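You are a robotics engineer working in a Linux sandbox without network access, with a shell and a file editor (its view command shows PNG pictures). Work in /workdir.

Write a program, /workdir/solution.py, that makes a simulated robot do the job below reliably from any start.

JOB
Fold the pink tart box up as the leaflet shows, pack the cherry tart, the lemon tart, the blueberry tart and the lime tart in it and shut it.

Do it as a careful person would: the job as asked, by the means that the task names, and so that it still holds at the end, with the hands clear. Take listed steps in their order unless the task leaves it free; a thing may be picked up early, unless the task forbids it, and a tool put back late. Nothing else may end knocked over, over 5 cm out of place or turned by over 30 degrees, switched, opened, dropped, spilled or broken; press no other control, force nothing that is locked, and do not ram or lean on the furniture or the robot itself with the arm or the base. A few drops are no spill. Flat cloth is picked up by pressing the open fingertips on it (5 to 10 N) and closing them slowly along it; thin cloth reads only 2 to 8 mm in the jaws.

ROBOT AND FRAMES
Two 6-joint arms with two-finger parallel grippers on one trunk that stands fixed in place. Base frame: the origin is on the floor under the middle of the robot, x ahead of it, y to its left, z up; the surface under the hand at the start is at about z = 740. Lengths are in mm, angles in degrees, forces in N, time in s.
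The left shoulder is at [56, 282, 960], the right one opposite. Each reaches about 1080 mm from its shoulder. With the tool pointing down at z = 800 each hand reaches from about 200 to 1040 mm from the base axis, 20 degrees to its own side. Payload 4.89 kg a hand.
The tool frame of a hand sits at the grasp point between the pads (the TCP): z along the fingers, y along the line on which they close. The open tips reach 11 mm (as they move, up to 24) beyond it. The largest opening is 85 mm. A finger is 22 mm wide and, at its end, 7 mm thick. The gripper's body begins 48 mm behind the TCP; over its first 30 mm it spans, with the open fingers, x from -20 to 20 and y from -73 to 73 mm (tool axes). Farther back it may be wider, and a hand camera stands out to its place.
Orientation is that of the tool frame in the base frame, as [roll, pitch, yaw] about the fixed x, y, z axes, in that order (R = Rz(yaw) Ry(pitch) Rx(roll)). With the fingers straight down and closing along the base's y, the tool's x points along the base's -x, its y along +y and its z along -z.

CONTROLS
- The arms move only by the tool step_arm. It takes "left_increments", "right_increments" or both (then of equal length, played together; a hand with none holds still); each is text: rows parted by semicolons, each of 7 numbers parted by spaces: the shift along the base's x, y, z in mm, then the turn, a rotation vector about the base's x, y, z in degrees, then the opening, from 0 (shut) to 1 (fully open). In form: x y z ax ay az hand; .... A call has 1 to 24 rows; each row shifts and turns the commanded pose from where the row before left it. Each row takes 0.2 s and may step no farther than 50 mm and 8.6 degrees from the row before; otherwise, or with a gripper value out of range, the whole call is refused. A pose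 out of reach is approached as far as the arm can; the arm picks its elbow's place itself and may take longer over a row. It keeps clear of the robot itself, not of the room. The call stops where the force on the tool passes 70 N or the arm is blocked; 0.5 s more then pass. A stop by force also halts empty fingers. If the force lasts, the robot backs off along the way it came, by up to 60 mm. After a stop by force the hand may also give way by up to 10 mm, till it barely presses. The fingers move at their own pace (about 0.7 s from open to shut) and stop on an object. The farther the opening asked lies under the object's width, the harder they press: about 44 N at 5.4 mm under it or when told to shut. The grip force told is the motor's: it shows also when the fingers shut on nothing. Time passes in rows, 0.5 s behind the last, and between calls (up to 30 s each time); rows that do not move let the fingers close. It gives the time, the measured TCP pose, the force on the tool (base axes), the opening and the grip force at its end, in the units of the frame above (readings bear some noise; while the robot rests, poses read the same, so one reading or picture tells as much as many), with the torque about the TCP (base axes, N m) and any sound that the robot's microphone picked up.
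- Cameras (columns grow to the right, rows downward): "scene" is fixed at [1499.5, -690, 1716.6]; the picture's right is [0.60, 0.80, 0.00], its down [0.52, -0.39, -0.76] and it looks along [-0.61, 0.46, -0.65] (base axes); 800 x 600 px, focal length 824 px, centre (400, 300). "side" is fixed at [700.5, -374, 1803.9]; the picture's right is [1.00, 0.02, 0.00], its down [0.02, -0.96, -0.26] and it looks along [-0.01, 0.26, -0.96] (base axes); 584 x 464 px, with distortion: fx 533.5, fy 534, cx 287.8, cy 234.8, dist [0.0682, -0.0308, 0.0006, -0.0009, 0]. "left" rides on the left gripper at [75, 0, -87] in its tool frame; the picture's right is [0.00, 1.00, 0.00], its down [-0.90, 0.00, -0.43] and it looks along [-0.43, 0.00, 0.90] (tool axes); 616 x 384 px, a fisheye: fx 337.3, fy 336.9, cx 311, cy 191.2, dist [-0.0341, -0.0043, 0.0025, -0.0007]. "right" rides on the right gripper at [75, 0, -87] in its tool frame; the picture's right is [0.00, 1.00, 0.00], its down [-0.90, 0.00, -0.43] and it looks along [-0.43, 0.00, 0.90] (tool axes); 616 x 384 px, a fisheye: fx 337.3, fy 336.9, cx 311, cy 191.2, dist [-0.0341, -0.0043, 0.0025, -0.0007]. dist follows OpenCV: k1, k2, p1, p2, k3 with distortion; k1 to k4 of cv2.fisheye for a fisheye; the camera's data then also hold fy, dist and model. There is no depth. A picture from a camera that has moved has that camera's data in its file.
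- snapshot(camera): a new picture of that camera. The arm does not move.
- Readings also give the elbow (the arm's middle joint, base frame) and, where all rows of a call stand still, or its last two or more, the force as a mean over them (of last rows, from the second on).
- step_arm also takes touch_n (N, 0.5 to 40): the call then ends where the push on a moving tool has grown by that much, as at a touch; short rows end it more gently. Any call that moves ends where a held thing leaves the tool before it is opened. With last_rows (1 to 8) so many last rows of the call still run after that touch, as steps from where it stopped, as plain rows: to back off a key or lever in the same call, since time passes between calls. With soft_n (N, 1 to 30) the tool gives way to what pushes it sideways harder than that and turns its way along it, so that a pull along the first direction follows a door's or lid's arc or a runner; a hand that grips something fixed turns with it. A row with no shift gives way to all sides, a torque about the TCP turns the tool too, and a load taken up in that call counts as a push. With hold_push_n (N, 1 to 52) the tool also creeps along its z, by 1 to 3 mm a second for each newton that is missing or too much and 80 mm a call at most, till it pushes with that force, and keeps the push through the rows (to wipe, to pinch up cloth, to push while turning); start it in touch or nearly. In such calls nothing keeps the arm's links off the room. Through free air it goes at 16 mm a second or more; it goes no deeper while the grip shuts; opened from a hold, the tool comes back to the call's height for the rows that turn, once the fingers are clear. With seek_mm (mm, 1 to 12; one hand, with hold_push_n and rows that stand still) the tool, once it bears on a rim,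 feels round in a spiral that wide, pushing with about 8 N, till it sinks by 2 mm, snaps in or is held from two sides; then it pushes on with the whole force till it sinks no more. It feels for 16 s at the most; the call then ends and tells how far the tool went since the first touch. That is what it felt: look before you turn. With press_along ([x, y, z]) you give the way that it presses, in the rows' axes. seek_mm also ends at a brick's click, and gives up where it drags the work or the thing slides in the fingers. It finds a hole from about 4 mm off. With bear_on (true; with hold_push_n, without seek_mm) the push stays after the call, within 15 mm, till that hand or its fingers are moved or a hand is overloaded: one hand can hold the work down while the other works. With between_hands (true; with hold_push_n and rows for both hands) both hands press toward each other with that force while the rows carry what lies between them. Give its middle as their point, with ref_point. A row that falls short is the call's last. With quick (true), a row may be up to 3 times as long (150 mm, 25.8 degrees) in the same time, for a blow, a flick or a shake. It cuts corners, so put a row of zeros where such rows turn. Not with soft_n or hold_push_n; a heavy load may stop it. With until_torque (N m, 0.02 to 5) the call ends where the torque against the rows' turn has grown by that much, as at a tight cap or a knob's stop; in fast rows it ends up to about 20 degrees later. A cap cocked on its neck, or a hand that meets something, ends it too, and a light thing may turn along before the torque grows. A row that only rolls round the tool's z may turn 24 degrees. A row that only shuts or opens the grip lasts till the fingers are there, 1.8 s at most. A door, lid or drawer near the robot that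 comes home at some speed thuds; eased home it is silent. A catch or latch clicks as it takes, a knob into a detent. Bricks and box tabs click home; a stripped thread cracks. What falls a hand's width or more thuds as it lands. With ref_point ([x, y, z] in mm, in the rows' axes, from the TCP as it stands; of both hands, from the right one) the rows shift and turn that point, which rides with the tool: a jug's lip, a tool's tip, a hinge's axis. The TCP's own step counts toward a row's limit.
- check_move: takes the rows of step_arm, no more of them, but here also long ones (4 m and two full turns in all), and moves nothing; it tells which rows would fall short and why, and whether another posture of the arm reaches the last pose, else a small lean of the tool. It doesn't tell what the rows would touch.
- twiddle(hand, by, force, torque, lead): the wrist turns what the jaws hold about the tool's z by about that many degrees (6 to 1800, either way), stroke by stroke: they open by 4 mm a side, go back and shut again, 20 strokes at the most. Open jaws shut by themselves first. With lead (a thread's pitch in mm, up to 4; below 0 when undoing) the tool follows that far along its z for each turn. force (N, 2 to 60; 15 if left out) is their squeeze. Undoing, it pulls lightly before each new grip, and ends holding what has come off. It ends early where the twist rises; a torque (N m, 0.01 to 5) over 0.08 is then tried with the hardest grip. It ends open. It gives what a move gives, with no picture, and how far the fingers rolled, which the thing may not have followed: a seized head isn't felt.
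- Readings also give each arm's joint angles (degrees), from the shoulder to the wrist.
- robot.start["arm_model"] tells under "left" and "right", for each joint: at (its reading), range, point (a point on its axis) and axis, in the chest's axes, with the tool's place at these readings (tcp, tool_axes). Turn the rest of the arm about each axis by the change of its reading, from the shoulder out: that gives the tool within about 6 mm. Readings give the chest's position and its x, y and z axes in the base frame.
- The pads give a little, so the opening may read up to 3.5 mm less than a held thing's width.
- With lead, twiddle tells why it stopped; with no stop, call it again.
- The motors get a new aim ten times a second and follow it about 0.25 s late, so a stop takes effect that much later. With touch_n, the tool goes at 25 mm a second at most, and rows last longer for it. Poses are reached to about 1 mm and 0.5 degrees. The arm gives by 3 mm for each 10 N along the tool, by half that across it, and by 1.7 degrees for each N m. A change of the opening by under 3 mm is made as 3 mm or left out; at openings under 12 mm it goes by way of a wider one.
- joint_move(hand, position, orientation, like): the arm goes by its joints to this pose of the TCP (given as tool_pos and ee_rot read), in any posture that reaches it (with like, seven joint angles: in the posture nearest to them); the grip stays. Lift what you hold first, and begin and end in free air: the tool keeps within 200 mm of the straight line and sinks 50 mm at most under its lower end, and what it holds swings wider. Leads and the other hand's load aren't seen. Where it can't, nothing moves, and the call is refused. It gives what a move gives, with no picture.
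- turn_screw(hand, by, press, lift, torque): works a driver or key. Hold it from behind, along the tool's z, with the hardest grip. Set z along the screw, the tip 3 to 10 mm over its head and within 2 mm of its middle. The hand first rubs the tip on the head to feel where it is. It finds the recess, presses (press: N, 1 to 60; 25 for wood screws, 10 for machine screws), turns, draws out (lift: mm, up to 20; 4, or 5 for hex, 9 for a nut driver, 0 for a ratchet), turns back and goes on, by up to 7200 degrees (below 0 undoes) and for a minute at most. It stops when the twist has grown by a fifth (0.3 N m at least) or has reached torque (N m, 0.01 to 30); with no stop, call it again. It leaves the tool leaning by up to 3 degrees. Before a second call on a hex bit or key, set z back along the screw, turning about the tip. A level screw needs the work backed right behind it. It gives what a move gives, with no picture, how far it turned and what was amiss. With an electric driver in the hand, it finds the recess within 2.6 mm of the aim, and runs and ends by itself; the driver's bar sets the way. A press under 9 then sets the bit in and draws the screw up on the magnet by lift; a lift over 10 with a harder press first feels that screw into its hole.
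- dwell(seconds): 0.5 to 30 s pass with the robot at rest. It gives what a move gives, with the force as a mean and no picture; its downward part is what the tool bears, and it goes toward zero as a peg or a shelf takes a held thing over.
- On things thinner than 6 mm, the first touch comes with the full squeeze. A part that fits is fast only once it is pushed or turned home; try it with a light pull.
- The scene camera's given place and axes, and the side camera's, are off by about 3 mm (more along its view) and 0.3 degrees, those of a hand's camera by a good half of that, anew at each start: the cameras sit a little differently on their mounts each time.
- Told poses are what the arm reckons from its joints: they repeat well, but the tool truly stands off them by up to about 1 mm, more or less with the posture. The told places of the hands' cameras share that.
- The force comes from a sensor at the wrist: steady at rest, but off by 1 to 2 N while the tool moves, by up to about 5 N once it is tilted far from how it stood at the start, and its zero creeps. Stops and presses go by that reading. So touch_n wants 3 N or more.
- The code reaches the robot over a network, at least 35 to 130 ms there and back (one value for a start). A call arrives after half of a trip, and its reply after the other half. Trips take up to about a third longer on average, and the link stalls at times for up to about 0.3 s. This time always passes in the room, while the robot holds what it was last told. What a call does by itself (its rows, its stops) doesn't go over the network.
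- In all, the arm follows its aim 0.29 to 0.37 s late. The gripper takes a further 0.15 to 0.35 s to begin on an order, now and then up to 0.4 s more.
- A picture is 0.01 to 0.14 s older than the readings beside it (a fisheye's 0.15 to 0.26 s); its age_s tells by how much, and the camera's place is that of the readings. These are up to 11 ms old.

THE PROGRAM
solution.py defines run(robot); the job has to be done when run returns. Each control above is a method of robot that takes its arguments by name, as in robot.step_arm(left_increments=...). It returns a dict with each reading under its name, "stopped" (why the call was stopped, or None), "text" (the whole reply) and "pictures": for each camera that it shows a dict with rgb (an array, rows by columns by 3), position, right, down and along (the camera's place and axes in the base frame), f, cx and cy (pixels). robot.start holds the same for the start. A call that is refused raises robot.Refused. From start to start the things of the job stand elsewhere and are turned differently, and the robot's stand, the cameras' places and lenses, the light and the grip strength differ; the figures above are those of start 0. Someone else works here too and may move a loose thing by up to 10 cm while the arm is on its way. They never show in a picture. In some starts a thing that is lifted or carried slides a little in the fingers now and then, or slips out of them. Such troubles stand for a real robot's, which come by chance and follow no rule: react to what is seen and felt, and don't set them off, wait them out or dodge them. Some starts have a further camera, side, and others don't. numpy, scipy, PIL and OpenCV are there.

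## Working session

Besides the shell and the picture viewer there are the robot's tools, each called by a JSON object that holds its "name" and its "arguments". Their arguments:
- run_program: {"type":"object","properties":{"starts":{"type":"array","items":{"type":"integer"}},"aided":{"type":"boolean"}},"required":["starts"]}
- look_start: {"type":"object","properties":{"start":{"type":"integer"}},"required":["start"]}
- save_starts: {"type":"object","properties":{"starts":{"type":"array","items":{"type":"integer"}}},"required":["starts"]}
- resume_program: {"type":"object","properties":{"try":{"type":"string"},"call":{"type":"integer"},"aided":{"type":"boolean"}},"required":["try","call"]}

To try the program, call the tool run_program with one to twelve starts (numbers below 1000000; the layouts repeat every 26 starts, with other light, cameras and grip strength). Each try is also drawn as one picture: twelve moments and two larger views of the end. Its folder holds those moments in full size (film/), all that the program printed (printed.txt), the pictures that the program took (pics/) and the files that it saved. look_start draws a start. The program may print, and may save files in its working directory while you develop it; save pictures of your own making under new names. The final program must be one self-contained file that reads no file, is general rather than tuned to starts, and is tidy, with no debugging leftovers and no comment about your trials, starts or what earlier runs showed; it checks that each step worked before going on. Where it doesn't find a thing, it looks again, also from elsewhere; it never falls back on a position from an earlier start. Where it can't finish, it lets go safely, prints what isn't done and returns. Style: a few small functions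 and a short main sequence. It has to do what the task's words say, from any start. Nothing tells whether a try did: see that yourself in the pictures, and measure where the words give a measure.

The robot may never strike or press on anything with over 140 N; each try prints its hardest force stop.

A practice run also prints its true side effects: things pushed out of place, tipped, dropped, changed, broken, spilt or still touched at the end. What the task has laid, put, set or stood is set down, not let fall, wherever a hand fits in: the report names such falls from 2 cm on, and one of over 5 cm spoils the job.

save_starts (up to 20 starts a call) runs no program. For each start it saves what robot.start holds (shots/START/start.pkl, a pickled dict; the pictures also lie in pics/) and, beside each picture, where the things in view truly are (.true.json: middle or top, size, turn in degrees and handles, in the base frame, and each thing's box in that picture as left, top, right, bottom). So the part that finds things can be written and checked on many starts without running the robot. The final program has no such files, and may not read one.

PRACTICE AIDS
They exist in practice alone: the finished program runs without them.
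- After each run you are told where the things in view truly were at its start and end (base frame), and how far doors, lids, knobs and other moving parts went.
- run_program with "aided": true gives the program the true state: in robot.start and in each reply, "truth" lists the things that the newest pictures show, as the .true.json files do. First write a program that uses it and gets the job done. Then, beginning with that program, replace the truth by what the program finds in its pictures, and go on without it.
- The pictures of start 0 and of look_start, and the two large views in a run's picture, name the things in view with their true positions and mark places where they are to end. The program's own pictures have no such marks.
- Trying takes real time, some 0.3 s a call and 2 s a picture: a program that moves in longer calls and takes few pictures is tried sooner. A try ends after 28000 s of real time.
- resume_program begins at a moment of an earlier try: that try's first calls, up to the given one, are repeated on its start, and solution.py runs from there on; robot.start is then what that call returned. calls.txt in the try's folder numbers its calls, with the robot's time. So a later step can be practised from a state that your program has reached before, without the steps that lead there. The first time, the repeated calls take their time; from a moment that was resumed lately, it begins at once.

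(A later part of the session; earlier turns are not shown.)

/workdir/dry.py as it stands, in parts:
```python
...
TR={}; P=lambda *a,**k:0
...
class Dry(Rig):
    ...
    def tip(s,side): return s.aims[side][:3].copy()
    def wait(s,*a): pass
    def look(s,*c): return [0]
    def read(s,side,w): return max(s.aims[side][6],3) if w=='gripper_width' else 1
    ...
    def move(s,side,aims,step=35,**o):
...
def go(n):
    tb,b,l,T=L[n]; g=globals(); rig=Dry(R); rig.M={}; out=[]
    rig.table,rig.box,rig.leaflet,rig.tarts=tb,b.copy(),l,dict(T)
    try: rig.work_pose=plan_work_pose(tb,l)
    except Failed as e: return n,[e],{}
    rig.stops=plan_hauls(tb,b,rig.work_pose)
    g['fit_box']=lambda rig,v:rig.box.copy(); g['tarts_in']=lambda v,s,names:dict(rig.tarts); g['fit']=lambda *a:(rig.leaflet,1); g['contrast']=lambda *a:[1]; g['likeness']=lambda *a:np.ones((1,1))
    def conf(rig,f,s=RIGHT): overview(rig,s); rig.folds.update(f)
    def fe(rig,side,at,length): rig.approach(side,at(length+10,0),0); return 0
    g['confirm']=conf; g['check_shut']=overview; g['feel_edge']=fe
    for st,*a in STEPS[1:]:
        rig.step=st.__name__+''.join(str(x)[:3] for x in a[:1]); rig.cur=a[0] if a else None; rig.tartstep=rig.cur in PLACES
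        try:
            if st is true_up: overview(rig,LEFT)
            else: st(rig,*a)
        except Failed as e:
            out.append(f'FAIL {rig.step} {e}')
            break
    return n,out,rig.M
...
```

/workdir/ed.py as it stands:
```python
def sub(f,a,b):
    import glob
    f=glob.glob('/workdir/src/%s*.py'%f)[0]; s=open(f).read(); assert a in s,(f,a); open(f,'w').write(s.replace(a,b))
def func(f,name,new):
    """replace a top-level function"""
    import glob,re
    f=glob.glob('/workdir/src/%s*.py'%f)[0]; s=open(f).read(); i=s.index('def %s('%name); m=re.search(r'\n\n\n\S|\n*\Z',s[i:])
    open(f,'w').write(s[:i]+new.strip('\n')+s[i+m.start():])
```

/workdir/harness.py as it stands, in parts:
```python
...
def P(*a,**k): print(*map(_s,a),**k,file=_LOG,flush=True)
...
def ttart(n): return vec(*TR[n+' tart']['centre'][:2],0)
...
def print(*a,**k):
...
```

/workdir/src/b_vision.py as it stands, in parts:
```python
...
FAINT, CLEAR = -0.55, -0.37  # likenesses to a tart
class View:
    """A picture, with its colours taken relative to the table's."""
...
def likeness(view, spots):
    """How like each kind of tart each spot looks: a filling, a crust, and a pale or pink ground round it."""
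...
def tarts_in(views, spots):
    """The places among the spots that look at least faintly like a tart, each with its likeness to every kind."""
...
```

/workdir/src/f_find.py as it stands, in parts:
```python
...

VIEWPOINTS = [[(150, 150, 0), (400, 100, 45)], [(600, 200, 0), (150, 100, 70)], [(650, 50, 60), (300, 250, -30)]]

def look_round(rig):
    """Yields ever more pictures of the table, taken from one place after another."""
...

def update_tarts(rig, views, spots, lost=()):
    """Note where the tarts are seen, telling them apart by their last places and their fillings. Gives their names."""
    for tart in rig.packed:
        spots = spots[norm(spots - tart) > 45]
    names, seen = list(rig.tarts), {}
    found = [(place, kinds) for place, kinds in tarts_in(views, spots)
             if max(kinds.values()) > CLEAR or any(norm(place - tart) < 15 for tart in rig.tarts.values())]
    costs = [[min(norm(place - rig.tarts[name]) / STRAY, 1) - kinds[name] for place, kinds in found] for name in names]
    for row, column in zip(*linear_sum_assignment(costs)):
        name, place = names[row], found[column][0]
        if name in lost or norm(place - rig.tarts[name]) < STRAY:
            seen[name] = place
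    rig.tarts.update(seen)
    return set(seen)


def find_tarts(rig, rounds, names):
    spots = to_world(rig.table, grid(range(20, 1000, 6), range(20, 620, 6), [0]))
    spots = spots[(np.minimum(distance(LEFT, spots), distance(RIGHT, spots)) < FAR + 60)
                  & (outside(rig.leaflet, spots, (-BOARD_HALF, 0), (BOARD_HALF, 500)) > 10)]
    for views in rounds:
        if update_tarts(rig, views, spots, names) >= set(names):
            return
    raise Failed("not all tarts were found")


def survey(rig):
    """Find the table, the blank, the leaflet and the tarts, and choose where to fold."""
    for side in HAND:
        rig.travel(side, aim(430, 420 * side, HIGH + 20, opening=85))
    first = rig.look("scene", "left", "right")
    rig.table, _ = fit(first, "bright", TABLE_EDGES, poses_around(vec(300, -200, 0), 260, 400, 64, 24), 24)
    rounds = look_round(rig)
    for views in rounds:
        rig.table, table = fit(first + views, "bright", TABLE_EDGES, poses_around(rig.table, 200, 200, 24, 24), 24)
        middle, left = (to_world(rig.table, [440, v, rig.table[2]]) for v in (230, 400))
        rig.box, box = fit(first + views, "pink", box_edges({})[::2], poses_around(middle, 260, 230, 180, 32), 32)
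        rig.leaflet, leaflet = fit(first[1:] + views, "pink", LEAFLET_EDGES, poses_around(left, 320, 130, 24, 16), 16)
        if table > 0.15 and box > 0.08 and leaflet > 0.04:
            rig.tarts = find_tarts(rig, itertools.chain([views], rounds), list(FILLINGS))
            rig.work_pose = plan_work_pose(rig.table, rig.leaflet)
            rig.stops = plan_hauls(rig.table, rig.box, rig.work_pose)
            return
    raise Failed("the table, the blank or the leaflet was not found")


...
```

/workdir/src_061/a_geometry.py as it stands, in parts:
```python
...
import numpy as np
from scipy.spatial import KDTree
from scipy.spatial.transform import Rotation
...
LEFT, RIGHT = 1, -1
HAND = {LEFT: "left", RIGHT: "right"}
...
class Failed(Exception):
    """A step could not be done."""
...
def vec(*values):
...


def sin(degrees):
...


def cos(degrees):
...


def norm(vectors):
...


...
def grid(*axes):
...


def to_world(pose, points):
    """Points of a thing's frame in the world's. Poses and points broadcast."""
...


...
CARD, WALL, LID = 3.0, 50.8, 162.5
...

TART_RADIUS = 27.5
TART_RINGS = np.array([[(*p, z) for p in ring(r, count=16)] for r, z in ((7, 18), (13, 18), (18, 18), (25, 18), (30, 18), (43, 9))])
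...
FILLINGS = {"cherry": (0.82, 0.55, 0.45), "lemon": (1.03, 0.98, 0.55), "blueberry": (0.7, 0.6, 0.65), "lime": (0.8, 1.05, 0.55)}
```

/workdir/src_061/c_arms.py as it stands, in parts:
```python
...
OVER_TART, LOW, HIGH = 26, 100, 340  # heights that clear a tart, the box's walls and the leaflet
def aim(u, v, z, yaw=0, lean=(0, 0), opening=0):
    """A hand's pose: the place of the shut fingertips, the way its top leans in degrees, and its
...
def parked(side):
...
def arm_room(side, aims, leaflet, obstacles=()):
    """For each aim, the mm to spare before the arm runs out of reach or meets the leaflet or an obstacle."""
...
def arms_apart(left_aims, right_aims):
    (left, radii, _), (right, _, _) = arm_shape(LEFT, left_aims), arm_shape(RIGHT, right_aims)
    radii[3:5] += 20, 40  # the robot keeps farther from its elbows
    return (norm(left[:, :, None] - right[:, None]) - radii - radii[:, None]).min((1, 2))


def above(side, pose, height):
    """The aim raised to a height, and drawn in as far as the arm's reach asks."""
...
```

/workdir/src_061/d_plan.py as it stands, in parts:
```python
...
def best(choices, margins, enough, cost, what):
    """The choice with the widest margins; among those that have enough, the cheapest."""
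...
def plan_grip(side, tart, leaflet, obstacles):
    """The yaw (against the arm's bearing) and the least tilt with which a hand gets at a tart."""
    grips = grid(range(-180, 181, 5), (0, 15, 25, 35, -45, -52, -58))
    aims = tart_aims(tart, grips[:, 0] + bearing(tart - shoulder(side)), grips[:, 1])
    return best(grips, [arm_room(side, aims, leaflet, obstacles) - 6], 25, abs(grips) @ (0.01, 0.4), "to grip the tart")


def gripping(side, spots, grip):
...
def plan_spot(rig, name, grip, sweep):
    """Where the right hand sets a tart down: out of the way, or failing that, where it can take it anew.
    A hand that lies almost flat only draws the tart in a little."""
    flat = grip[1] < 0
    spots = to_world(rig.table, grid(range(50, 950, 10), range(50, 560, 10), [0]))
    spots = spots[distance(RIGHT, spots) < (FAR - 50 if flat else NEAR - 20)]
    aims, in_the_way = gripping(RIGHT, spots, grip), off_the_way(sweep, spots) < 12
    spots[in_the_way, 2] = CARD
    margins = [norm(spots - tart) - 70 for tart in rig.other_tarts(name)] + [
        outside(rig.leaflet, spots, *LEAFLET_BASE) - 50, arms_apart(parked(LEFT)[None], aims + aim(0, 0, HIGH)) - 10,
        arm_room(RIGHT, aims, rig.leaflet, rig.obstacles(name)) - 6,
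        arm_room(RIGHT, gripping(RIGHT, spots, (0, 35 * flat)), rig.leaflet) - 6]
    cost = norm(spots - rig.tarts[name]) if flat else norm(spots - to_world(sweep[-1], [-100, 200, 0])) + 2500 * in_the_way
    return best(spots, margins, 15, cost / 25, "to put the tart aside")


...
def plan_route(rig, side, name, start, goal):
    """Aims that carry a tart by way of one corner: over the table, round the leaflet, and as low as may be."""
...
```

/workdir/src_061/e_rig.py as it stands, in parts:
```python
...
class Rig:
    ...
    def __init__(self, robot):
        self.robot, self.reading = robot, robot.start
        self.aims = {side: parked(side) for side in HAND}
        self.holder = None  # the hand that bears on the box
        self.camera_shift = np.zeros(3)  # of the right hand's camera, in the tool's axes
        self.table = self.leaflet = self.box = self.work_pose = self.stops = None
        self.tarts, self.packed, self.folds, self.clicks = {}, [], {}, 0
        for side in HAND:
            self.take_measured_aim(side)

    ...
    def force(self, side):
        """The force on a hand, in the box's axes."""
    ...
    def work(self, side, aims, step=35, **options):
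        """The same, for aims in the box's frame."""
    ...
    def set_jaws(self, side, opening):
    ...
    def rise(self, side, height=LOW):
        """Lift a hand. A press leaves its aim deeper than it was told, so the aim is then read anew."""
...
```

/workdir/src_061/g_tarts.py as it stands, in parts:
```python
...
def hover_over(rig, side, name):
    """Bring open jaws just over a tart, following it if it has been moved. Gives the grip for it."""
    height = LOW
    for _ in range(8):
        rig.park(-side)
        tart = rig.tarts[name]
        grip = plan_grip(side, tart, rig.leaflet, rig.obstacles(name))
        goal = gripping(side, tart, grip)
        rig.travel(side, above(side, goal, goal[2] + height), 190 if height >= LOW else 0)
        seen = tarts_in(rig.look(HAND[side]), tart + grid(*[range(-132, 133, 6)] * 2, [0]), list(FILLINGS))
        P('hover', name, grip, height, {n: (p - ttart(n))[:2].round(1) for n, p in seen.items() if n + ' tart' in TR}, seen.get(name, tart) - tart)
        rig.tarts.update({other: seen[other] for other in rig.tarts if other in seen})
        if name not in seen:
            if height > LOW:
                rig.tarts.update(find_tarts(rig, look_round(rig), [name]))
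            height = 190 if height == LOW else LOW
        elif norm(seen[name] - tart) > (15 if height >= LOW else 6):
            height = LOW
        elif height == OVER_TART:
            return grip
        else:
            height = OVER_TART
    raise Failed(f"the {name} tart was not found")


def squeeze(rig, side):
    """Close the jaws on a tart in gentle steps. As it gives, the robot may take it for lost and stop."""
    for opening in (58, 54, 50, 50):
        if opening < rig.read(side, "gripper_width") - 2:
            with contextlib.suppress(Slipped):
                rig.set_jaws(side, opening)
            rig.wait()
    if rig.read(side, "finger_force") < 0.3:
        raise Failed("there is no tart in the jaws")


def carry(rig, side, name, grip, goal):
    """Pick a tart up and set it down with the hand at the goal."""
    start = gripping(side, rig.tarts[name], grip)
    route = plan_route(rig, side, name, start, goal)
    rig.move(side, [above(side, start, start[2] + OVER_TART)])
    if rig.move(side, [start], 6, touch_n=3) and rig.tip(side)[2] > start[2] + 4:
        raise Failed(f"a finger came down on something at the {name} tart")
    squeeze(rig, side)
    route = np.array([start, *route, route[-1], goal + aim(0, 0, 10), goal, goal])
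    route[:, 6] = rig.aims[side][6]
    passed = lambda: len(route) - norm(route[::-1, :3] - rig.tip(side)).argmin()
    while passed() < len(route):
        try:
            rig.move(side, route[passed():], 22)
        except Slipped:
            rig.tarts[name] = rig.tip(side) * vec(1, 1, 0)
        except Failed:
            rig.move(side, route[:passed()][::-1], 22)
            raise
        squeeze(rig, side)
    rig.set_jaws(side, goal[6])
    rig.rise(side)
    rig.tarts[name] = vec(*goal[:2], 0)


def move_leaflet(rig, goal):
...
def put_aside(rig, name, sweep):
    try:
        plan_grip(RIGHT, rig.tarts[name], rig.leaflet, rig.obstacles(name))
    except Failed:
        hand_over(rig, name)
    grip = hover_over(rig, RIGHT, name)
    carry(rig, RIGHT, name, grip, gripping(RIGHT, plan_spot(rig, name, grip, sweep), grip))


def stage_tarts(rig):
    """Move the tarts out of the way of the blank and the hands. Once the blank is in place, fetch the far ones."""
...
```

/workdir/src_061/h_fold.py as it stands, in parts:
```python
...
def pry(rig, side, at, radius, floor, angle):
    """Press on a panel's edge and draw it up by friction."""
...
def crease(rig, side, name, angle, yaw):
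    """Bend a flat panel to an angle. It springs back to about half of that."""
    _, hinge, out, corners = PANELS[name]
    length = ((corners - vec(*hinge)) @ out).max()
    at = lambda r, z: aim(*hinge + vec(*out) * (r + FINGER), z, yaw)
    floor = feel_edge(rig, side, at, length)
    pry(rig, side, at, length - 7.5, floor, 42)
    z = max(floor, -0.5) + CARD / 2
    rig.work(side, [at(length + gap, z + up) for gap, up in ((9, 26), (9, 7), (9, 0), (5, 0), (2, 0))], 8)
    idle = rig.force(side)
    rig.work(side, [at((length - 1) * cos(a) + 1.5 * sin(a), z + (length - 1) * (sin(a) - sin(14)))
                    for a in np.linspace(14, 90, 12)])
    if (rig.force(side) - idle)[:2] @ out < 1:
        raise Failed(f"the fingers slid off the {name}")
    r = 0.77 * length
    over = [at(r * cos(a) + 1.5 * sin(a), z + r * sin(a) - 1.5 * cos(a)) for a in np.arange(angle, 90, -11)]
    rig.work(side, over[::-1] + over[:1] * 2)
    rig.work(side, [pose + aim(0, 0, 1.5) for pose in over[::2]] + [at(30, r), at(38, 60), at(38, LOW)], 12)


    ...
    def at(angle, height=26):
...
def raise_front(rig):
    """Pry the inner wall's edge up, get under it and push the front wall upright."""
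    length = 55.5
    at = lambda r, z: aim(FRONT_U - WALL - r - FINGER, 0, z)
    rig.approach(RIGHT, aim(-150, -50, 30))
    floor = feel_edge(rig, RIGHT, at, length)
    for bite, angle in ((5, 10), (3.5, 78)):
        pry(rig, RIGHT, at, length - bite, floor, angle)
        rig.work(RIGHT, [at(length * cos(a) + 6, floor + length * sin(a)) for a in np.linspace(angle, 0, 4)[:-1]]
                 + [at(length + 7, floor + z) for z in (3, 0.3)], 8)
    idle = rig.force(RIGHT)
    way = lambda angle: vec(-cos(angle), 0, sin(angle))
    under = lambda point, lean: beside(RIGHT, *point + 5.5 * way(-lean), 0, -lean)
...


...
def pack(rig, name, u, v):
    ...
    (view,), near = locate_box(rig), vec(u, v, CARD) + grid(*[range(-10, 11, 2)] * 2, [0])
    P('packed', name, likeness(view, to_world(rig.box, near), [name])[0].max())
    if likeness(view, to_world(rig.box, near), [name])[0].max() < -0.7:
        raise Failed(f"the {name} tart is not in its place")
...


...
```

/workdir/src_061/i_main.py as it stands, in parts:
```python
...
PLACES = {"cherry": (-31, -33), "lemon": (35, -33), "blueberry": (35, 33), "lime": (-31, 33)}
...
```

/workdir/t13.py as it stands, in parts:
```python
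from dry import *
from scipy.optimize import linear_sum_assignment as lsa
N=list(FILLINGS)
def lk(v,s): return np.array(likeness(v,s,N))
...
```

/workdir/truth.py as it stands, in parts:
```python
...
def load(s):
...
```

```bash
cd /workdir && python3 - <<'E'
from ed import *
func('f','update_tarts','''def update_tarts(rig, views, spots, lost=()):
    """Note where the tarts are seen, telling them apart by their last places and their fillings. Gives their names."""
    for tart in rig.packed:
        spots = spots[norm(spots - tart) > 45]
    names, seen = list(rig.tarts), {}
    moved = lambda name, place: STRAY if name in lost else min(norm(place - rig.tarts[name]), STRAY)
    found = [(place, kinds) for place, kinds in tarts_in(views, spots)
             if max(kinds.values()) > CLEAR or any(moved(name, place) < 15 for name in names)]
    costs = [[moved(name, place) / STRAY - kinds[name] for place, kinds in found] for name in names]
    for row, column in zip(*linear_sum_assignment(costs)):
        name, (place, _) = names[row], found[column]
        if name in lost or moved(name, place) < STRAY:
            seen[name] = place
    rig.tarts.update(seen)
    return set(seen)
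''')
sub('f','''VIEWPOINTS =''','''STRAY = 135  # how far a tart may be from where it was last seen
VIEWPOINTS =''')
sub('f','''            rig.tarts = find_tarts(rig, itertools.chain([views], rounds), list(FILLINGS))''','''            find_tarts(rig, itertools.chain([views], rounds), list(rig.tarts))''')
sub('e','''self.tarts, self.packed, self.folds, self.clicks = {}, [], {}, 0''','''self.tarts, self.packed, self.folds, self.clicks = dict.fromkeys(FILLINGS), [], {}, 0''')
sub('a','''from scipy.spatial import KDTree''','''from scipy.optimize import linear_sum_assignment
from scipy.spatial import KDTree''')
sub('g','''        seen = tarts_in(rig.look(HAND[side]), tart + grid(*[range(-132, 133, 6)] * 2, [0]), list(FILLINGS))
        P('hover', name, grip, height, {n: (p - ttart(n))[:2].round(1) for n, p in seen.items() if n + ' tart' in TR}, seen.get(name, tart) - tart)
        rig.tarts.update({other: seen[other] for other in rig.tarts if other in seen})
        if name not in seen:
            if height > LOW:
                rig.tarts.update(find_tarts(rig, look_round(rig), [name]))
            height = 190 if height == LOW else LOW
        elif norm(seen[name] - tart) >''','''        seen = update_tarts(rig, rig.look(HAND[side]), tart + grid(*[range(-STRAY, STRAY, 5)] * 2, [0]))
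        P('hover', name, grip, height, {n: (rig.tarts[n] - ttart(n))[:2].round(1) for n in seen if n + ' tart' in TR}, rig.tarts[name] - tart)
        if name not in seen:
            if height > LOW:
                find_tarts(rig, look_round(rig), [name])
            height = 190 if height == LOW else LOW
        elif norm(rig.tarts[name] - tart) >''')
sub('h','''    P('packed', name, likeness(view, to_world(rig.box, near), [name])[0].max())
    if likeness(view, to_world(rig.box, near), [name])[0].max() < -0.7:''','''    P('packed', name, likeness(view, to_world(rig.box, near)).max())
    if likeness(view, to_world(rig.box, near)).max() < -0.7:''')
E
grep -h "^packed" runs/06*/log.txt runs/059*/log.txt; cat > t15.py <<'E'
from dry import *
for d in sys.argv[1:]:
  o=[]
  for n,cam,fn,pic,T in pickle.load(open(d+'/pics.pkl','rb')):
    if fn!='overview' or T.get('back wall',{}).get('now',0)<15 or T.get('back wall',{}).get('now',0)>50: continue
    v=View(pic); b=vec(*T['box']['centre'][:2],T['box']['yaw']+90); row=[]
    for k,(u,w) in PLACES.items():
      near=to_world(b,vec(u,w,3)+grid(*[range(-10,11,2)]*2,[0])); there=norm(to_world(b,[u,w,0])[:2]-T[k+' tart']['centre'][:2])<15
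      row.append('%s%.2f'%('*' if there else ' ',likeness(v,near).max()))
    o.append(' '.join(row))
  print(d); print('\n'.join(o[::2]))
E
python3 t15.py runs/061_start26 runs/061_start41 runs/057_start35 runs/057_start38
```

```text
packed cherry -0.09
packed lemon -0.08
packed blueberry -0.02
packed lime -0.07
packed cherry -0.22
packed lemon -0.57
packed blueberry -0.19
packed lime -0.09
runs/061_start26
 -1.49  -1.46  -1.33  -1.42
*-0.11  -1.47  -1.34  -1.38
*-0.13 *-0.10  -1.36  -1.39
*-0.11 *-0.10 *-0.00  -1.37
*-0.18 *-0.12 *-0.08 *-0.13
runs/061_start41
 -1.50  -1.54  -1.46  -1.48
*-0.20  -1.50  -1.42  -1.44
*-0.20 *-0.50  -1.41  -1.43
*-0.24 *-0.59 *-0.21  -1.41
*-0.23 *-0.56 *-0.20 *-0.16
runs/057_start35
 -1.45  -1.50  -1.40  -1.45
*-0.27  -1.45  -1.39  -1.40
*-0.32 *-0.27  -1.38  -1.36
*-0.31 *-0.30 *-0.02  -1.40
*-0.40 *-0.36 *-0.04 *-0.15
runs/057_start38
 -1.54  -1.56  -1.43  -1.48
*-0.05  -1.53  -1.42  -1.44
*-0.08 *-0.16  -1.43  -1.43
*-0.13 *-0.16 *-0.17  -1.40
*-0.24 *-0.14 *-0.15 *-0.15
```

```bash
cd /workdir && python3 - <<'E'
from ed import *
sub('h','max() < -0.7:','max() < -1:')
sub('g','''        seen = update_tarts(rig, rig.look(HAND[side]), tart + grid(*[range(-STRAY, STRAY, 5)] * 2, [0]))
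''','''        seen = tarts_round(rig, side, tart)
''')
sub('f','''def find_tarts(''','''def tarts_round(rig, side, place):
    return update_tarts(rig, rig.look(HAND[side]), place + grid(*[range(-STRAY, STRAY, 5)] * 2, [0]))


def find_tarts(''')
func('g','squeeze','''def squeeze(rig, side):
    """Close the jaws on a tart in gentle steps. As it gives, the robot may take it for lost and stop."""
    for opening in TART_GRIP + vec(8, 4, 0, 0):
        if opening < rig.read(side, "gripper_width") - 2:
            with contextlib.suppress(Slipped):
                rig.set_jaws(side, opening)
            rig.wait()
            P('squeeze', opening, rig.read(side, "gripper_width"), rig.read(side, "finger_force"))
    if rig.read(side, "finger_force") < 0.3:
        raise Failed("there is no tart in the jaws")
''')
func('g','carry','''def carry(rig, side, name, grip, goal):
    """Pick a tart up and set it down with the hand at the goal."""
    start = gripping(side, rig.tarts[name], grip)
    route = plan_route(rig, side, name, start, goal)
    route = np.array([start, *route, route[-1], goal + aim(0, 0, 10), goal, goal])
    route[:, 6] = TART_GRIP
    rig.move(side, [above(side, start, start[2] + OVER_TART)])
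    if rig.move(side, [start], 6, touch_n=3) and rig.tip(side)[2] > start[2] + 4:
        raise Failed(f"a finger came down on something at the {name} tart")
    passed = 1
    while passed < len(route):
        squeeze(rig, side)
        try:
            rig.move(side, route[passed:], 22)
        except Slipped:
            pass
        except Failed:
            rig.move(side, route[norm(route[:, :3] - rig.tip(side)).argmin()::-1], 22)
            raise
        passed = len(route) - norm(route[::-1, :3] - rig.tip(side)).argmin()
        rig.tarts[name] = rig.tip(side) * vec(1, 1, 0)
        P('carried', passed, len(route), rig.tip(side), rig.read(side, "gripper_width"), rig.read(side, "finger_force"))
    rig.set_jaws(side, goal[6])
    rig.rise(side)
''')
sub('g','''    carry(rig, RIGHT, name, grip, gripping(RIGHT, plan_spot(rig, name, grip, sweep), grip))
''','''    carry(rig, RIGHT, name, grip, gripping(RIGHT, plan_spot(rig, name, grip, sweep), grip))
    if name not in tarts_round(rig, RIGHT, rig.tarts[name]):
        find_tarts(rig, look_round(rig), [name])
''')
sub('a','TART_RADIUS = 27.5','TART_RADIUS, TART_GRIP = 27.5, 50')
sub('c','''    radii[3:5] += 20, 40  # the robot keeps farther from its elbows
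    return (norm(left[:, :, None] - right[:, None]) - radii - radii[:, None]).min((1, 2))
''','''    radii[[0, 3, 4]] += 14, 20, 40  # the robot keeps farther from its shoulders and elbows
    return (norm(left[:, :, None] - right[:, None]) - radii - radii[:, None]).min((1, 2))


def room_to_rise(side, aims):
    """How far an arm stays from the other, parked one as it comes down to the aims or leaves them."""
    return np.min([arms_apart(*(aims + aim(0, 0, z), parked(-side)[None])[::side]) for z in (130, 240, HIGH)], 0)
''')
sub('d','arms_apart(parked(LEFT)[None], aims + aim(0, 0, HIGH)) - 10','room_to_rise(RIGHT, aims) - 12')
sub('d','''    return best(grips, [arm_room(side, aims, leaflet, obstacles) - 6], 25, abs(grips) @ (0.01, 0.4), "to grip the tart")''','''    margins = [arm_room(side, aims, leaflet, obstacles) - 6, room_to_rise(side, aims) - 6]
    return best(grips, margins, 25, abs(grips) @ (0.01, 0.4), "to grip the tart")''')
s=open('dry.py').read()
s=s.replace("g['tarts_in']=lambda v,s,names:dict(rig.tarts)","g['update_tarts']=lambda rig,*a:set(rig.tarts)")
open('dry.py','w').write(s)
E
time OMP_NUM_THREADS=1 python3 dry.py 10 'range(126)'
```

```text
70 FAIL stage_tarts no room to move the leaflet
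99 FAIL packblu no room to carry the tart
120 FAIL stage_tarts no room to carry the tart
arms fold_front r lock_front 124 55:4 14:5 125:5 15:6 61:6 116:6 4:9
arms packlim r carry 1 5:0
arms shut r shut 15 104:6 12:7 30:7 35:7 94:7 106:7 25:8
leaf fold_side1 l fe/travel 1 107:-2
obst fold_front r raise_front 1 100:-1
reach fold_ears-1 r bend_ear/travel 1 107:-7
reach stage_tarts l carry 2 122:-33 46:1
real	8m51.541s
user	15m49.348s
sys	1m27.698s
```

```bash
cd /workdir && grep -B9 -A0 "slid off" runs/06*/log.txt runs/057*/log.txt runs/059*/log.txt | grep -v "^--" | sed 's/^runs\///; s/\/log.txt//' | cut -c1-170 | head -70
```

```text
061_start26-== 9 fold_ears -1 from 257 t=592 rbe=77 rfe=76
061_start26-hold seen (-0.4 -0.7) -0.1
061_start26-edge -2.1 floor 0.3 over -90
061_start26-323 lock_front r[-81.5 0.5 53.5] w0/29.1 F[-5 -6 34] | 3 -0 -0  fw=91 iw=93 lbe=77 lfe=91 ls=89 rbe=77 rfe=91 rs=89 wt=86 heard: click, click click, click
061_start26-confirm front 0.05 0.45 err ((1.3 -1.1) 0.3)
061_start26-confirm inner wall 0.00 0.02 err ((1.3 -1.1) 0.3)
061_start26-== 10 fold_front from 283 t=704 fw=89 iw=92 lfe=90 ls=89 rfe=90 rs=89 wt=87
061_start26-hold seen (-0.4 -2.3) 0.6
061_start26-edge 0.1 floor 0.3 over -16
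061_start26:!! 346 fold_wing: the fingers slid off the right wing
061_start26-hold seen (-0.6 -2.2) 0.7
061_start26-edge 0.1 floor 0.1 over -16
061_start26-confirm right wing 0.00 0.02 err ((2.1 -1.5) 0.2)
061_start26-== 11 fold_wing -1 from 330 t=815 rbe=90 rlw=93
061_start26-hold seen (-1.5 2.8) -0.5
061_start26-edge -0.8 floor 0.6 over -256
061_start26:!! 394 fold_wing: the fingers slid off the left wing
061_start26-hold seen (-0.4 3) -0.3
061_start26-edge -0.7 floor 0.6 over -256
061_start26:!! 415 fold_wing: the fingers slid off the left wing
061_start28-confirm front 0.03 0.15 err ((1.6 -0.6) 0.4)
061_start28-confirm inner wall 0.00 0.24 err ((1.6 -0.6) 0.4)
061_start28-== 10 fold_front from 223 t=569 fw=89 iw=90 lfe=90 ls=90 rfe=90 rs=89 wt=90
061_start28-hold seen (0.5 -3.3) 0.8
061_start28-edge -1.7 floor -2 over 32
061_start28-confirm right wing 0.00 0.01 err ((1.6 -1.4) 1)
061_start28-== 11 fold_wing -1 from 271 t=637 rbe=90 rlw=93
061_start28-hold seen (-6.1 0.9) 0
061_start28-edge 0.9 floor 0.1 over -208
061_start28:!! 313 fold_wing: the fingers slid off the left wing
061_start41-confirm right side 0.00 0.09 err ((2.6 -0.2) -0.3)
061_start41-== 2 fold_side -1 from 39 t=122 rbe=-5 rfe=-5 rs=74
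061_start41-== 3 haul from 63 t=146
061_start41-== 4 true_up from 75 t=164
061_start41-hover lime (0 25) 100 lim:(-3.6 -0.8) (0 -2 0)
061_start41-hover lime (0 25) 26 lim:(0.4 1.2) (4 2 0)
061_start41-== 5 stage_tarts from 83 t=196
061_start41-hold seen (-5.3 -1.4) -0.2
061_start41-edge 0.7 floor 0.6 over -183
061_start41:!! 117 fold_side: the fingers slid off the left side
057_start41-edge 1.6 floor -0.1 over -25
057_start41-confirm right side 0.00 0.04 err ((2.5 -0.7) -0.3)
057_start41-== 2 fold_side -1 from 36 t=118 rbe=-5 rfe=-5 rs=74
057_start41-== 3 haul from 60 t=144
057_start41-== 4 true_up from 72 t=161
057_start41-hover lime (0 25) lim:(-3.9 -1.6)
057_start41-== 5 stage_tarts from 80 t=191
057_start41-hold (0 -40 -1 0 -10 90 85) seen (-5.6 -1) -0.1
057_start41-edge 1.1 floor 0.8 over -125
057_start41:!! 111 fold_side: the fingers slid off the left side
```

```bash
cd /workdir && ONE=1 ./R 061_start26 12 13
```

```text
061_start26 call 378
```

{"name": "resume_program", "arguments": {"try": "061_start26", "call": 378, "aided": true}}

```text
start 26: the program ran to its end; ended at 860 s after 20 calls; force stops 0; side effects: none; picture: runs/062_start26/film.png
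truly, at the start (base frame, mm): pink tart box middle [637.0, 1.0, 741.0], turned -105.0 degrees; cherry tart middle [314.0, -185.0, 750.0], turned 106.0 degrees; pink tart box inside top [639.0, 0.0, 743.0], turned -105.0 degrees; lemon tart middle [431.0, -176.0, 750.0], turned -176.0 degrees; blueberry tart middle [1084.0, 146.0, 750.0], turned -41.0 degrees; lime tart middle [950.0, 133.0, 750.0], turned 46.0 degrees; box leaflet middle [665.0, 276.0, 873.0], turned -2.0 degrees; pink tart box left front ear middle [556.0, 133.0, 741.0], turned to -0.0 degrees (shut 90.0, open 0.0); pink tart box left side middle [665.0, 104.0, 741.0], turned to -0.0 degrees (shut 90.0, open 0.0); pink tart box wall top middle [501.0, 37.0, 741.0], turned to -0.0 degrees (shut 90.0, open 0.0); pink tart box front wall middle [529.0, 30.0, 741.0], turned to -0.0 degrees (shut 90.0, open 0.0); pink tart box inner wall middle [473.0, 45.0, 741.0], turned to -0.0 degrees (shut 90.0, open 0.0); pink tart box left back ear middle [773.0, 75.0, 741.0], turned to 0.0 degrees (shut 90.0, open 0.0); pink tart box right back ear middle [717.0, -131.0, 741.0], turned to 0.0 degrees (shut 90.0, open 0.0); pink tart box right side middle [609.0, -103.0, 741.0], turned to -0.0 degrees (shut 90.0, open 0.0); pink tart box right lid wing middle [827.0, -150.0, 741.0], turned to 0.0 degrees (shut 90.0, open 0.0)
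truly, at the end (base frame, mm): pink tart box middle [532.0, -81.0, 742.0], turned -98.0 degrees; cherry tart middle [389.0, 157.0, 750.0], turned 124.0 degrees; pink tart box inside top [533.0, -81.0, 743.0], turned -98.0 degrees; lemon tart middle [360.0, 248.0, 750.0], turned -144.0 degrees; blueberry tart middle [640.0, 117.0, 750.0], turned -31.0 degrees; lime tart middle [299.0, 146.0, 750.0], turned 82.0 degrees; pink tart box right lid wing middle [742.0, -187.0, 761.0], turned to 92.8 degrees (shut 90.0, open 0.0); pink tart box lid middle [749.0, -111.0, 741.0], turned to 0.3 degrees (shut 90.0, open 0.0); pink tart box right back ear middle [607.0, -145.0, 768.0], turned to 89.7 degrees (shut 90.0, open 0.0); pink tart box back wall middle [643.0, -96.0, 742.0], turned to -0.3 degrees (shut 90.0, open 0.0); pink tart box lid flap middle [850.0, -125.0, 742.0], turned to 0.1 degrees (shut 90.0, open 0.0); pink tart box left back ear middle [628.0, -39.0, 768.0], turned to 76.8 degrees (shut 90.0, open 0.0); pink tart box left lid wing middle [765.0, -15.0, 742.0], turned to 0.3 degrees (shut 90.0, open 0.0); pink tart box right side middle [520.0, -162.0, 767.0], turned to 89.0 degrees (shut 90.0, open 0.0); pink tart box left side middle [543.0, 1.0, 767.0], turned to 89.0 degrees (shut 90.0, open 0.0); pink tart box wall top middle [449.0, -69.0, 793.0], turned to 86.8 degrees (shut 90.0, open 0.0)
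truly, parts that move: pink tart box left front ear turns from 90 (shut) to 0 (open) degrees: -0 at the start, -19 to 146.7 on the way, 89.6 at the end; pink tart box left side turns from 90 (shut) to 0 (open) degrees: -0 at the start, -0 to 143.7 on the way, 89 at the end; pink tart box wall top turns from 90 (shut) to 0 (open) degrees: -0 at the start, -0 to 98 on the way, 86.8 at the end; pink tart box front wall turns from 90 (shut) to 0 (open) degrees: -0 at the start, -0 to 95.3 on the way, 89.4 at the end; pink tart box inner wall turns from 90 (shut) to 0 (open) degrees: -0 at the start, -0 to 109.1 on the way, 92.4 at the end; pink tart box left back ear turns from 90 (shut) to 0 (open) degrees: 0 at the start, -18.9 to 150 on the way, 76.8 at the end; pink tart box right back ear turns from 90 (shut) to 0 (open) degrees: 0 at the start, -18.8 to 172 on the way, 89.7 at the end; pink tart box right side turns from 90 (shut) to 0 (open) degrees: -0 at the start, -0 to 143.6 on the way, 89 at the end
fold_wing: the fingers slid off the left wing
Not done: fold_wing, fold_flap, raise_back, pack, pack, pack, pack, shut
```

```bash
cd /workdir && ./L 30 '^zz'
```

```text
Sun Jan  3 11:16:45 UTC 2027
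/workdir/runs/062_start26
hold seen (-1.6 3.2) -0.5
388 hold l[759.0 30.0 100.2] w0/32.0 F[1 0 0]
390 feel_edge l[215.2 141.9 0.1] w0/31.5 F[1 -1 0] | 2 -1 0  lbe=77 ls=89 rbe=90 rlw=93 rs=89
391 feel_edge l[215.2 130.8 0.9] w0/28.9 F[-2 6 0] | 2 -1 0 
edge -0.7 floor 0.3 over -256
392 pry l[214.5 115.3 25.6] w0/30.8 F[1 -1 -0] | 2 -1 0 
393 crease l[214.6 134.6 2.2] w0/31.8 F[1 1 0] | 2 -1 0 
394 crease l[215.0 89.2 35.5] w0/31.3 F[0 -0 0] | 2 -1 0  iw=92
!! 394 fold_wing: the fingers slid off the left wing
== 12 fold_wing 1 from 378 t=860 fw=89 iw=92 lbe=77 ls=89 rbe=90 rfe=90 rlw=93 rs=89 wt=87
!! 398 Not done: fold_wing, fold_flap, raise_back, pack, pack, pack, pack, shut
calls 398
```

```bash
cd /workdir && grep -h -B2 " pry " runs/05*/log.txt runs/060*/log.txt | grep -v "^--" | cut -c1-130 | head -60
```

```text
63 feel_edge r[0.2 -145.7 0.3] w0/11.0 F[-3 -16 3] | 2 -2 0 
edge 2.2 floor 0.0
64 pry r[0.8 -131.2 33.1] w0/10.8 F[-4 -19 9] | 3 0 0  rs=41
137 feel_edge l[-0.1 144.7 0.0] w0/11.4 F[-1 12 3] | 2 2 -1 
edge 1.2 floor -0.4
138 pry l[0.3 131.6 32.4] w0/10.8 F[-1 18 8] | 2 -0 -1  ls=40
207 feel_edge r[-204.3 -0.0 0.2] w0/10.5 F[-13 -1 2] | -1 -0 -1 
edge 0.7 floor 0.2
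208 pry r[-202.4 -0.7 7.8] w0/10.9 F[-12 -1 1] | 1 0 -1  fw=3
209 raise_front r[-210.6 -0.4 0.5] w0/16.7 F[-0 -1 1] | 1 0 -1 
210 pry r[-159.6 -0.0 51.4] w0/11.0 F[-3 -2 2] | 2 0 -1  fw=6 iw=16 wt=57
250 feel_edge r[215.7 -131.7 0.9] w0/10.8 F[-2 -12 1] | 2 -0 -0 
edge 0.2 floor 0.3
251 pry r[216.0 -121.0 28.8] w0/10.8 F[-1 -18 9] | 2 -0 -0  rlw=41
275 feel_edge l[214.4 129.9 -0.9] w0/11.4 F[-0 6 2] | 1 -1 -0 
edge -1.6 floor -0.7
276 pry l[215.3 122.2 26.1] w0/11.2 F[-3 17 7] | 1 1 -0  llw=39
302 feel_edge r[355.8 0.2 2.2] w0/11.8 F[14 2 1] | 1 -1 -0 
edge 0.3 floor 0.2
303 pry r[343.5 -0.5 30.4] w0/11.0 F[12 0 8] | 1 -0 -0  lf=43
159 feel_edge r[1.4 -145.6 1.4] w0/27.2 F[1 -13 0] | 2 -2 1 
edge 2.1 floor 0.3
160 pry r[1.8 -126.7 30.4] w0/26.4 F[-0 0 0] | 2 0 1 
179 feel_edge r[1.6 -146.2 1.7] w0/26.8 F[-0 -13 0] | -2 -3 1 
edge 2.7 floor 0.3
180 pry r[2.1 -126.8 31.5] w0/23.1 F[-0 0 -0] | -2 0 1 
199 feel_edge r[2.0 -146.2 2.5] w0/27.0 F[0 -11 1] | 2 -3 1 
edge 2.7 floor 0.3
200 pry r[2.5 -127.1 31.6] w0/29.8 F[0 0 0] | 2 -0 1 
219 feel_edge r[2.5 -146.1 3.2] w0/27.0 F[-1 -12 0] | -3 -3 -0 
edge 2.6 floor 0.3
220 pry r[2.8 -126.8 32.2] w0/30.4 F[-0 0 -0] | -3 -0 -0 
201 feel_edge r[-203.2 0.0 -2.1] w0/15.1 F[-7 -0 0] | 1 1 -0 
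edge -0.4 floor -2 over 42
202 pry r[-202.6 0.3 6.7] w0/14.8 F[-11 -0 -1] | 2 0 -0  fw=3
203 raise_front r[-211.7 0.1 -1.7] w0/19.5 F[1 0 -0] | 2 0 -0  fw=0
204 pry r[-160.5 0.6 49.1] w0/15.1 F[-3 -0 0] | 2 0 -0  fw=8 iw=14 wt=56
201 feel_edge r[-203.1 -0.1 -1.4] w0/14.7 F[-11 -0 0] | 2 0 -0 
edge -0.5 floor -2 over 41
202 pry r[-202.7 -0.2 7.2] w0/15.5 F[-13 1 -0] | 1 0 -0 
203 raise_front r[-210.3 -0.2 -1.6] w0/19.9 F[-0 0 -0] | 1 0 -0 
204 pry r[-159.7 -0.1 49.9] w0/15.6 F[-2 0 0] | 1 0 1  fw=9 iw=15 wt=55
```

```bash
cd /workdir && python3 - <<'E'
from ed import *
func('h','pry','''def pry(rig, side, at, length, floor, bite, angle):
    """Slide along the table against a panel's edge, and draw that up by friction."""
    radius, angles = length - bite, [*np.linspace(0, angle, 2 + angle // 5), angle, angle]
    rig.work(side, [at(r, floor - 1) for r in (length + 5, length + 4, length, radius, radius)]
             + [at(radius * cos(a), floor + radius * sin(a)) for a in angles], 8)
''')
sub('h','''    pry(rig, side, at, length - 7.5, floor, 42)
    z = max(floor, -0.5) + CARD / 2
    rig.work(side, [at(length + gap, z + up) for gap, up in ((9, 26), (9, 7), (9, 0), (5, 0), (2, 0))], 8)
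    idle = rig.force(side)
''','''    z = max(floor, -0.5) + CARD / 2
    for bite in (7.5, 9, 10.5):
        pry(rig, side, at, length, floor, bite, 42)
        held = rig.force(side)
        rig.work(side, [at(length + gap, z + up) for gap, up in ((9, 26), (9, 7), (9, 0), (5, 0), (2, 0))], 8)
        idle = rig.force(side)
        if (held - idle)[:2] @ out > 5:
            break
        P('!! pry slipped', name, bite)
''')
sub('h','pry(rig, RIGHT, at, length - bite, floor, angle)','pry(rig, RIGHT, at, length, floor, bite, angle)')
E
ONE=1 ./R 061_start26 12 13
```

```text
061_start26 call 378
```

{"name": "resume_program", "arguments": {"try": "061_start26", "call": 378, "aided": true}}

```text
start 26: the program ran to its end; ended at 881 s after 28 calls; force stops 0; side effects: none; picture: runs/063_start26/film.png
truly, at the start (base frame, mm): pink tart box middle [637.0, 1.0, 741.0], turned -105.0 degrees; cherry tart middle [314.0, -185.0, 750.0], turned 106.0 degrees; pink tart box inside top [639.0, 0.0, 743.0], turned -105.0 degrees; lemon tart middle [431.0, -176.0, 750.0], turned -176.0 degrees; blueberry tart middle [1084.0, 146.0, 750.0], turned -41.0 degrees; lime tart middle [950.0, 133.0, 750.0], turned 46.0 degrees; box leaflet middle [665.0, 276.0, 873.0], turned -2.0 degrees; pink tart box left front ear middle [556.0, 133.0, 741.0], turned to -0.0 degrees (shut 90.0, open 0.0); pink tart box left side middle [665.0, 104.0, 741.0], turned to -0.0 degrees (shut 90.0, open 0.0); pink tart box wall top middle [501.0, 37.0, 741.0], turned to -0.0 degrees (shut 90.0, open 0.0); pink tart box front wall middle [529.0, 30.0, 741.0], turned to -0.0 degrees (shut 90.0, open 0.0); pink tart box inner wall middle [473.0, 45.0, 741.0], turned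 to -0.0 degrees (shut 90.0, open 0.0); pink tart box left back ear middle [773.0, 75.0, 741.0], turned to 0.0 degrees (shut 90.0, open 0.0); pink tart box right back ear middle [717.0, -131.0, 741.0], turned to 0.0 degrees (shut 90.0, open 0.0); pink tart box right side middle [609.0, -103.0, 741.0], turned to -0.0 degrees (shut 90.0, open 0.0); pink tart box right lid wing middle [827.0, -150.0, 741.0], turned to 0.0 degrees (shut 90.0, open 0.0)
truly, at the end (base frame, mm): pink tart box middle [532.0, -81.0, 742.0], turned -98.0 degrees; cherry tart middle [389.0, 157.0, 750.0], turned 124.0 degrees; pink tart box inside top [533.0, -81.0, 743.0], turned -98.0 degrees; lemon tart middle [360.0, 248.0, 750.0], turned -144.0 degrees; blueberry tart middle [640.0, 117.0, 750.0], turned -31.0 degrees; lime tart middle [299.0, 146.0, 750.0], turned 82.0 degrees; pink tart box right back ear middle [607.0, -145.0, 768.0], turned to 89.7 degrees (shut 90.0, open 0.0); pink tart box right side middle [520.0, -162.0, 768.0], turned to 89.0 degrees (shut 90.0, open 0.0); pink tart box left back ear middle [621.0, -39.0, 768.0], turned to 90.1 degrees (shut 90.0, open 0.0); pink tart box back wall middle [643.0, -96.0, 742.0], turned to -1.1 degrees (shut 90.0, open 0.0); pink tart box wall top middle [449.0, -69.0, 793.0], turned to 86.8 degrees (shut 90.0, open 0.0); pink tart box left side middle [543.0, 1.0, 768.0], turned to 88.9 degrees (shut 90.0, open 0.0); pink tart box right lid wing middle [742.0, -187.0, 761.0], turned to 92.8 degrees (shut 90.0, open 0.0); pink tart box inner wall middle [453.0, -69.0, 768.0], turned to 92.4 degrees (shut 90.0, open 0.0); pink tart box front wall middle [446.0, -69.0, 767.0], turned to 89.4 degrees (shut 90.0, open 0.0); pink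 tart box lid middle [749.0, -111.0, 741.0], turned to 0.8 degrees (shut 90.0, open 0.0)
truly, parts that move: pink tart box left front ear turns from 90 (shut) to 0 (open) degrees: -0 at the start, -0 to -0 on the way, -0 at the end; pink tart box left side turns from 90 (shut) to 0 (open) degrees: -0 at the start, -0 to 89 on the way, 88.9 at the end; pink tart box wall top turns from 90 (shut) to 0 (open) degrees: -0 at the start, -0 to 86.8 on the way, 86.8 at the end; pink tart box front wall turns from 90 (shut) to 0 (open) degrees: -0 at the start, -0 to 89.4 on the way, 89.4 at the end; pink tart box inner wall turns from 90 (shut) to 0 (open) degrees: -0 at the start, -0 to 92.4 on the way, 92.4 at the end; pink tart box left back ear turns from 90 (shut) to 0 (open) degrees: 0 at the start, 0 to 172 on the way, 90.1 at the end; pink tart box right back ear turns from 90 (shut) to 0 (open) degrees: 0 at the start, 0 to 89.7 on the way, 89.7 at the end; pink tart box right side turns from 90 (shut) to 0 (open) degrees: -0 at the start, -0 to 89 on the way, 89 at the end
```

```bash
cd /workdir && ./L 30 '^zz'
```

```text
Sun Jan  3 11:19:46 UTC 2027
/workdir/runs/063_start26
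hold seen (-1.3 3.3) -0.5
388 hold l[758.7 30.4 100.6] w0/31.2 F[1 0 0]
390 feel_edge l[215.3 142.1 0.3] w0/30.8 F[1 -1 0] | 2 -2 0  lbe=77 ls=89 rbe=90 rlw=93 rs=89
391 feel_edge l[215.1 130.4 1.0] w0/29.1 F[-2 6 1] | 2 -2 0 
edge -1.1 floor 0.5 over -256
392 pry l[215.4 121.8 27.9] w0/29.0 F[-0 15 6] | 2 -0 0  llw=40
393 crease l[214.3 133.7 1.9] w0/31.3 F[1 1 0] | 2 -0 0  llw=16
394 crease l[214.7 90.4 35.6] w0/28.8 F[0 3 -0] | 2 -0 0  iw=92 llw=90
395 crease l[215.3 54.5 7.6] w0/29.0 F[-5 4 15] | 2 -0 0  llw=172
396 crease l[214.9 125.5 100.0] w0/31.3 F[1 -1 -0] | 2 -0 0  llw=93
398 bend_ear l[46.8 62.6 28.1] w0/29.0 F[6 -11 0] | 2 1 0  lbe=172 wt=87
399 bend_ear l[113.0 57.2 102.5] w0/31.2 F[1 0 -0] | 2 1 0  lbe=90
confirm left wing 0.00 0.42 err ((1.8 -1.9) 0.3)
== 12 fold_wing 1 from 378 t=880 fw=89 iw=92 lbe=90 llw=93 ls=89 rbe=90 rlw=93 rs=89 wt=87
calls 406
```

```bash
cd /workdir; Q="'all'" ./R - 0; nproc
```

```text
2
```

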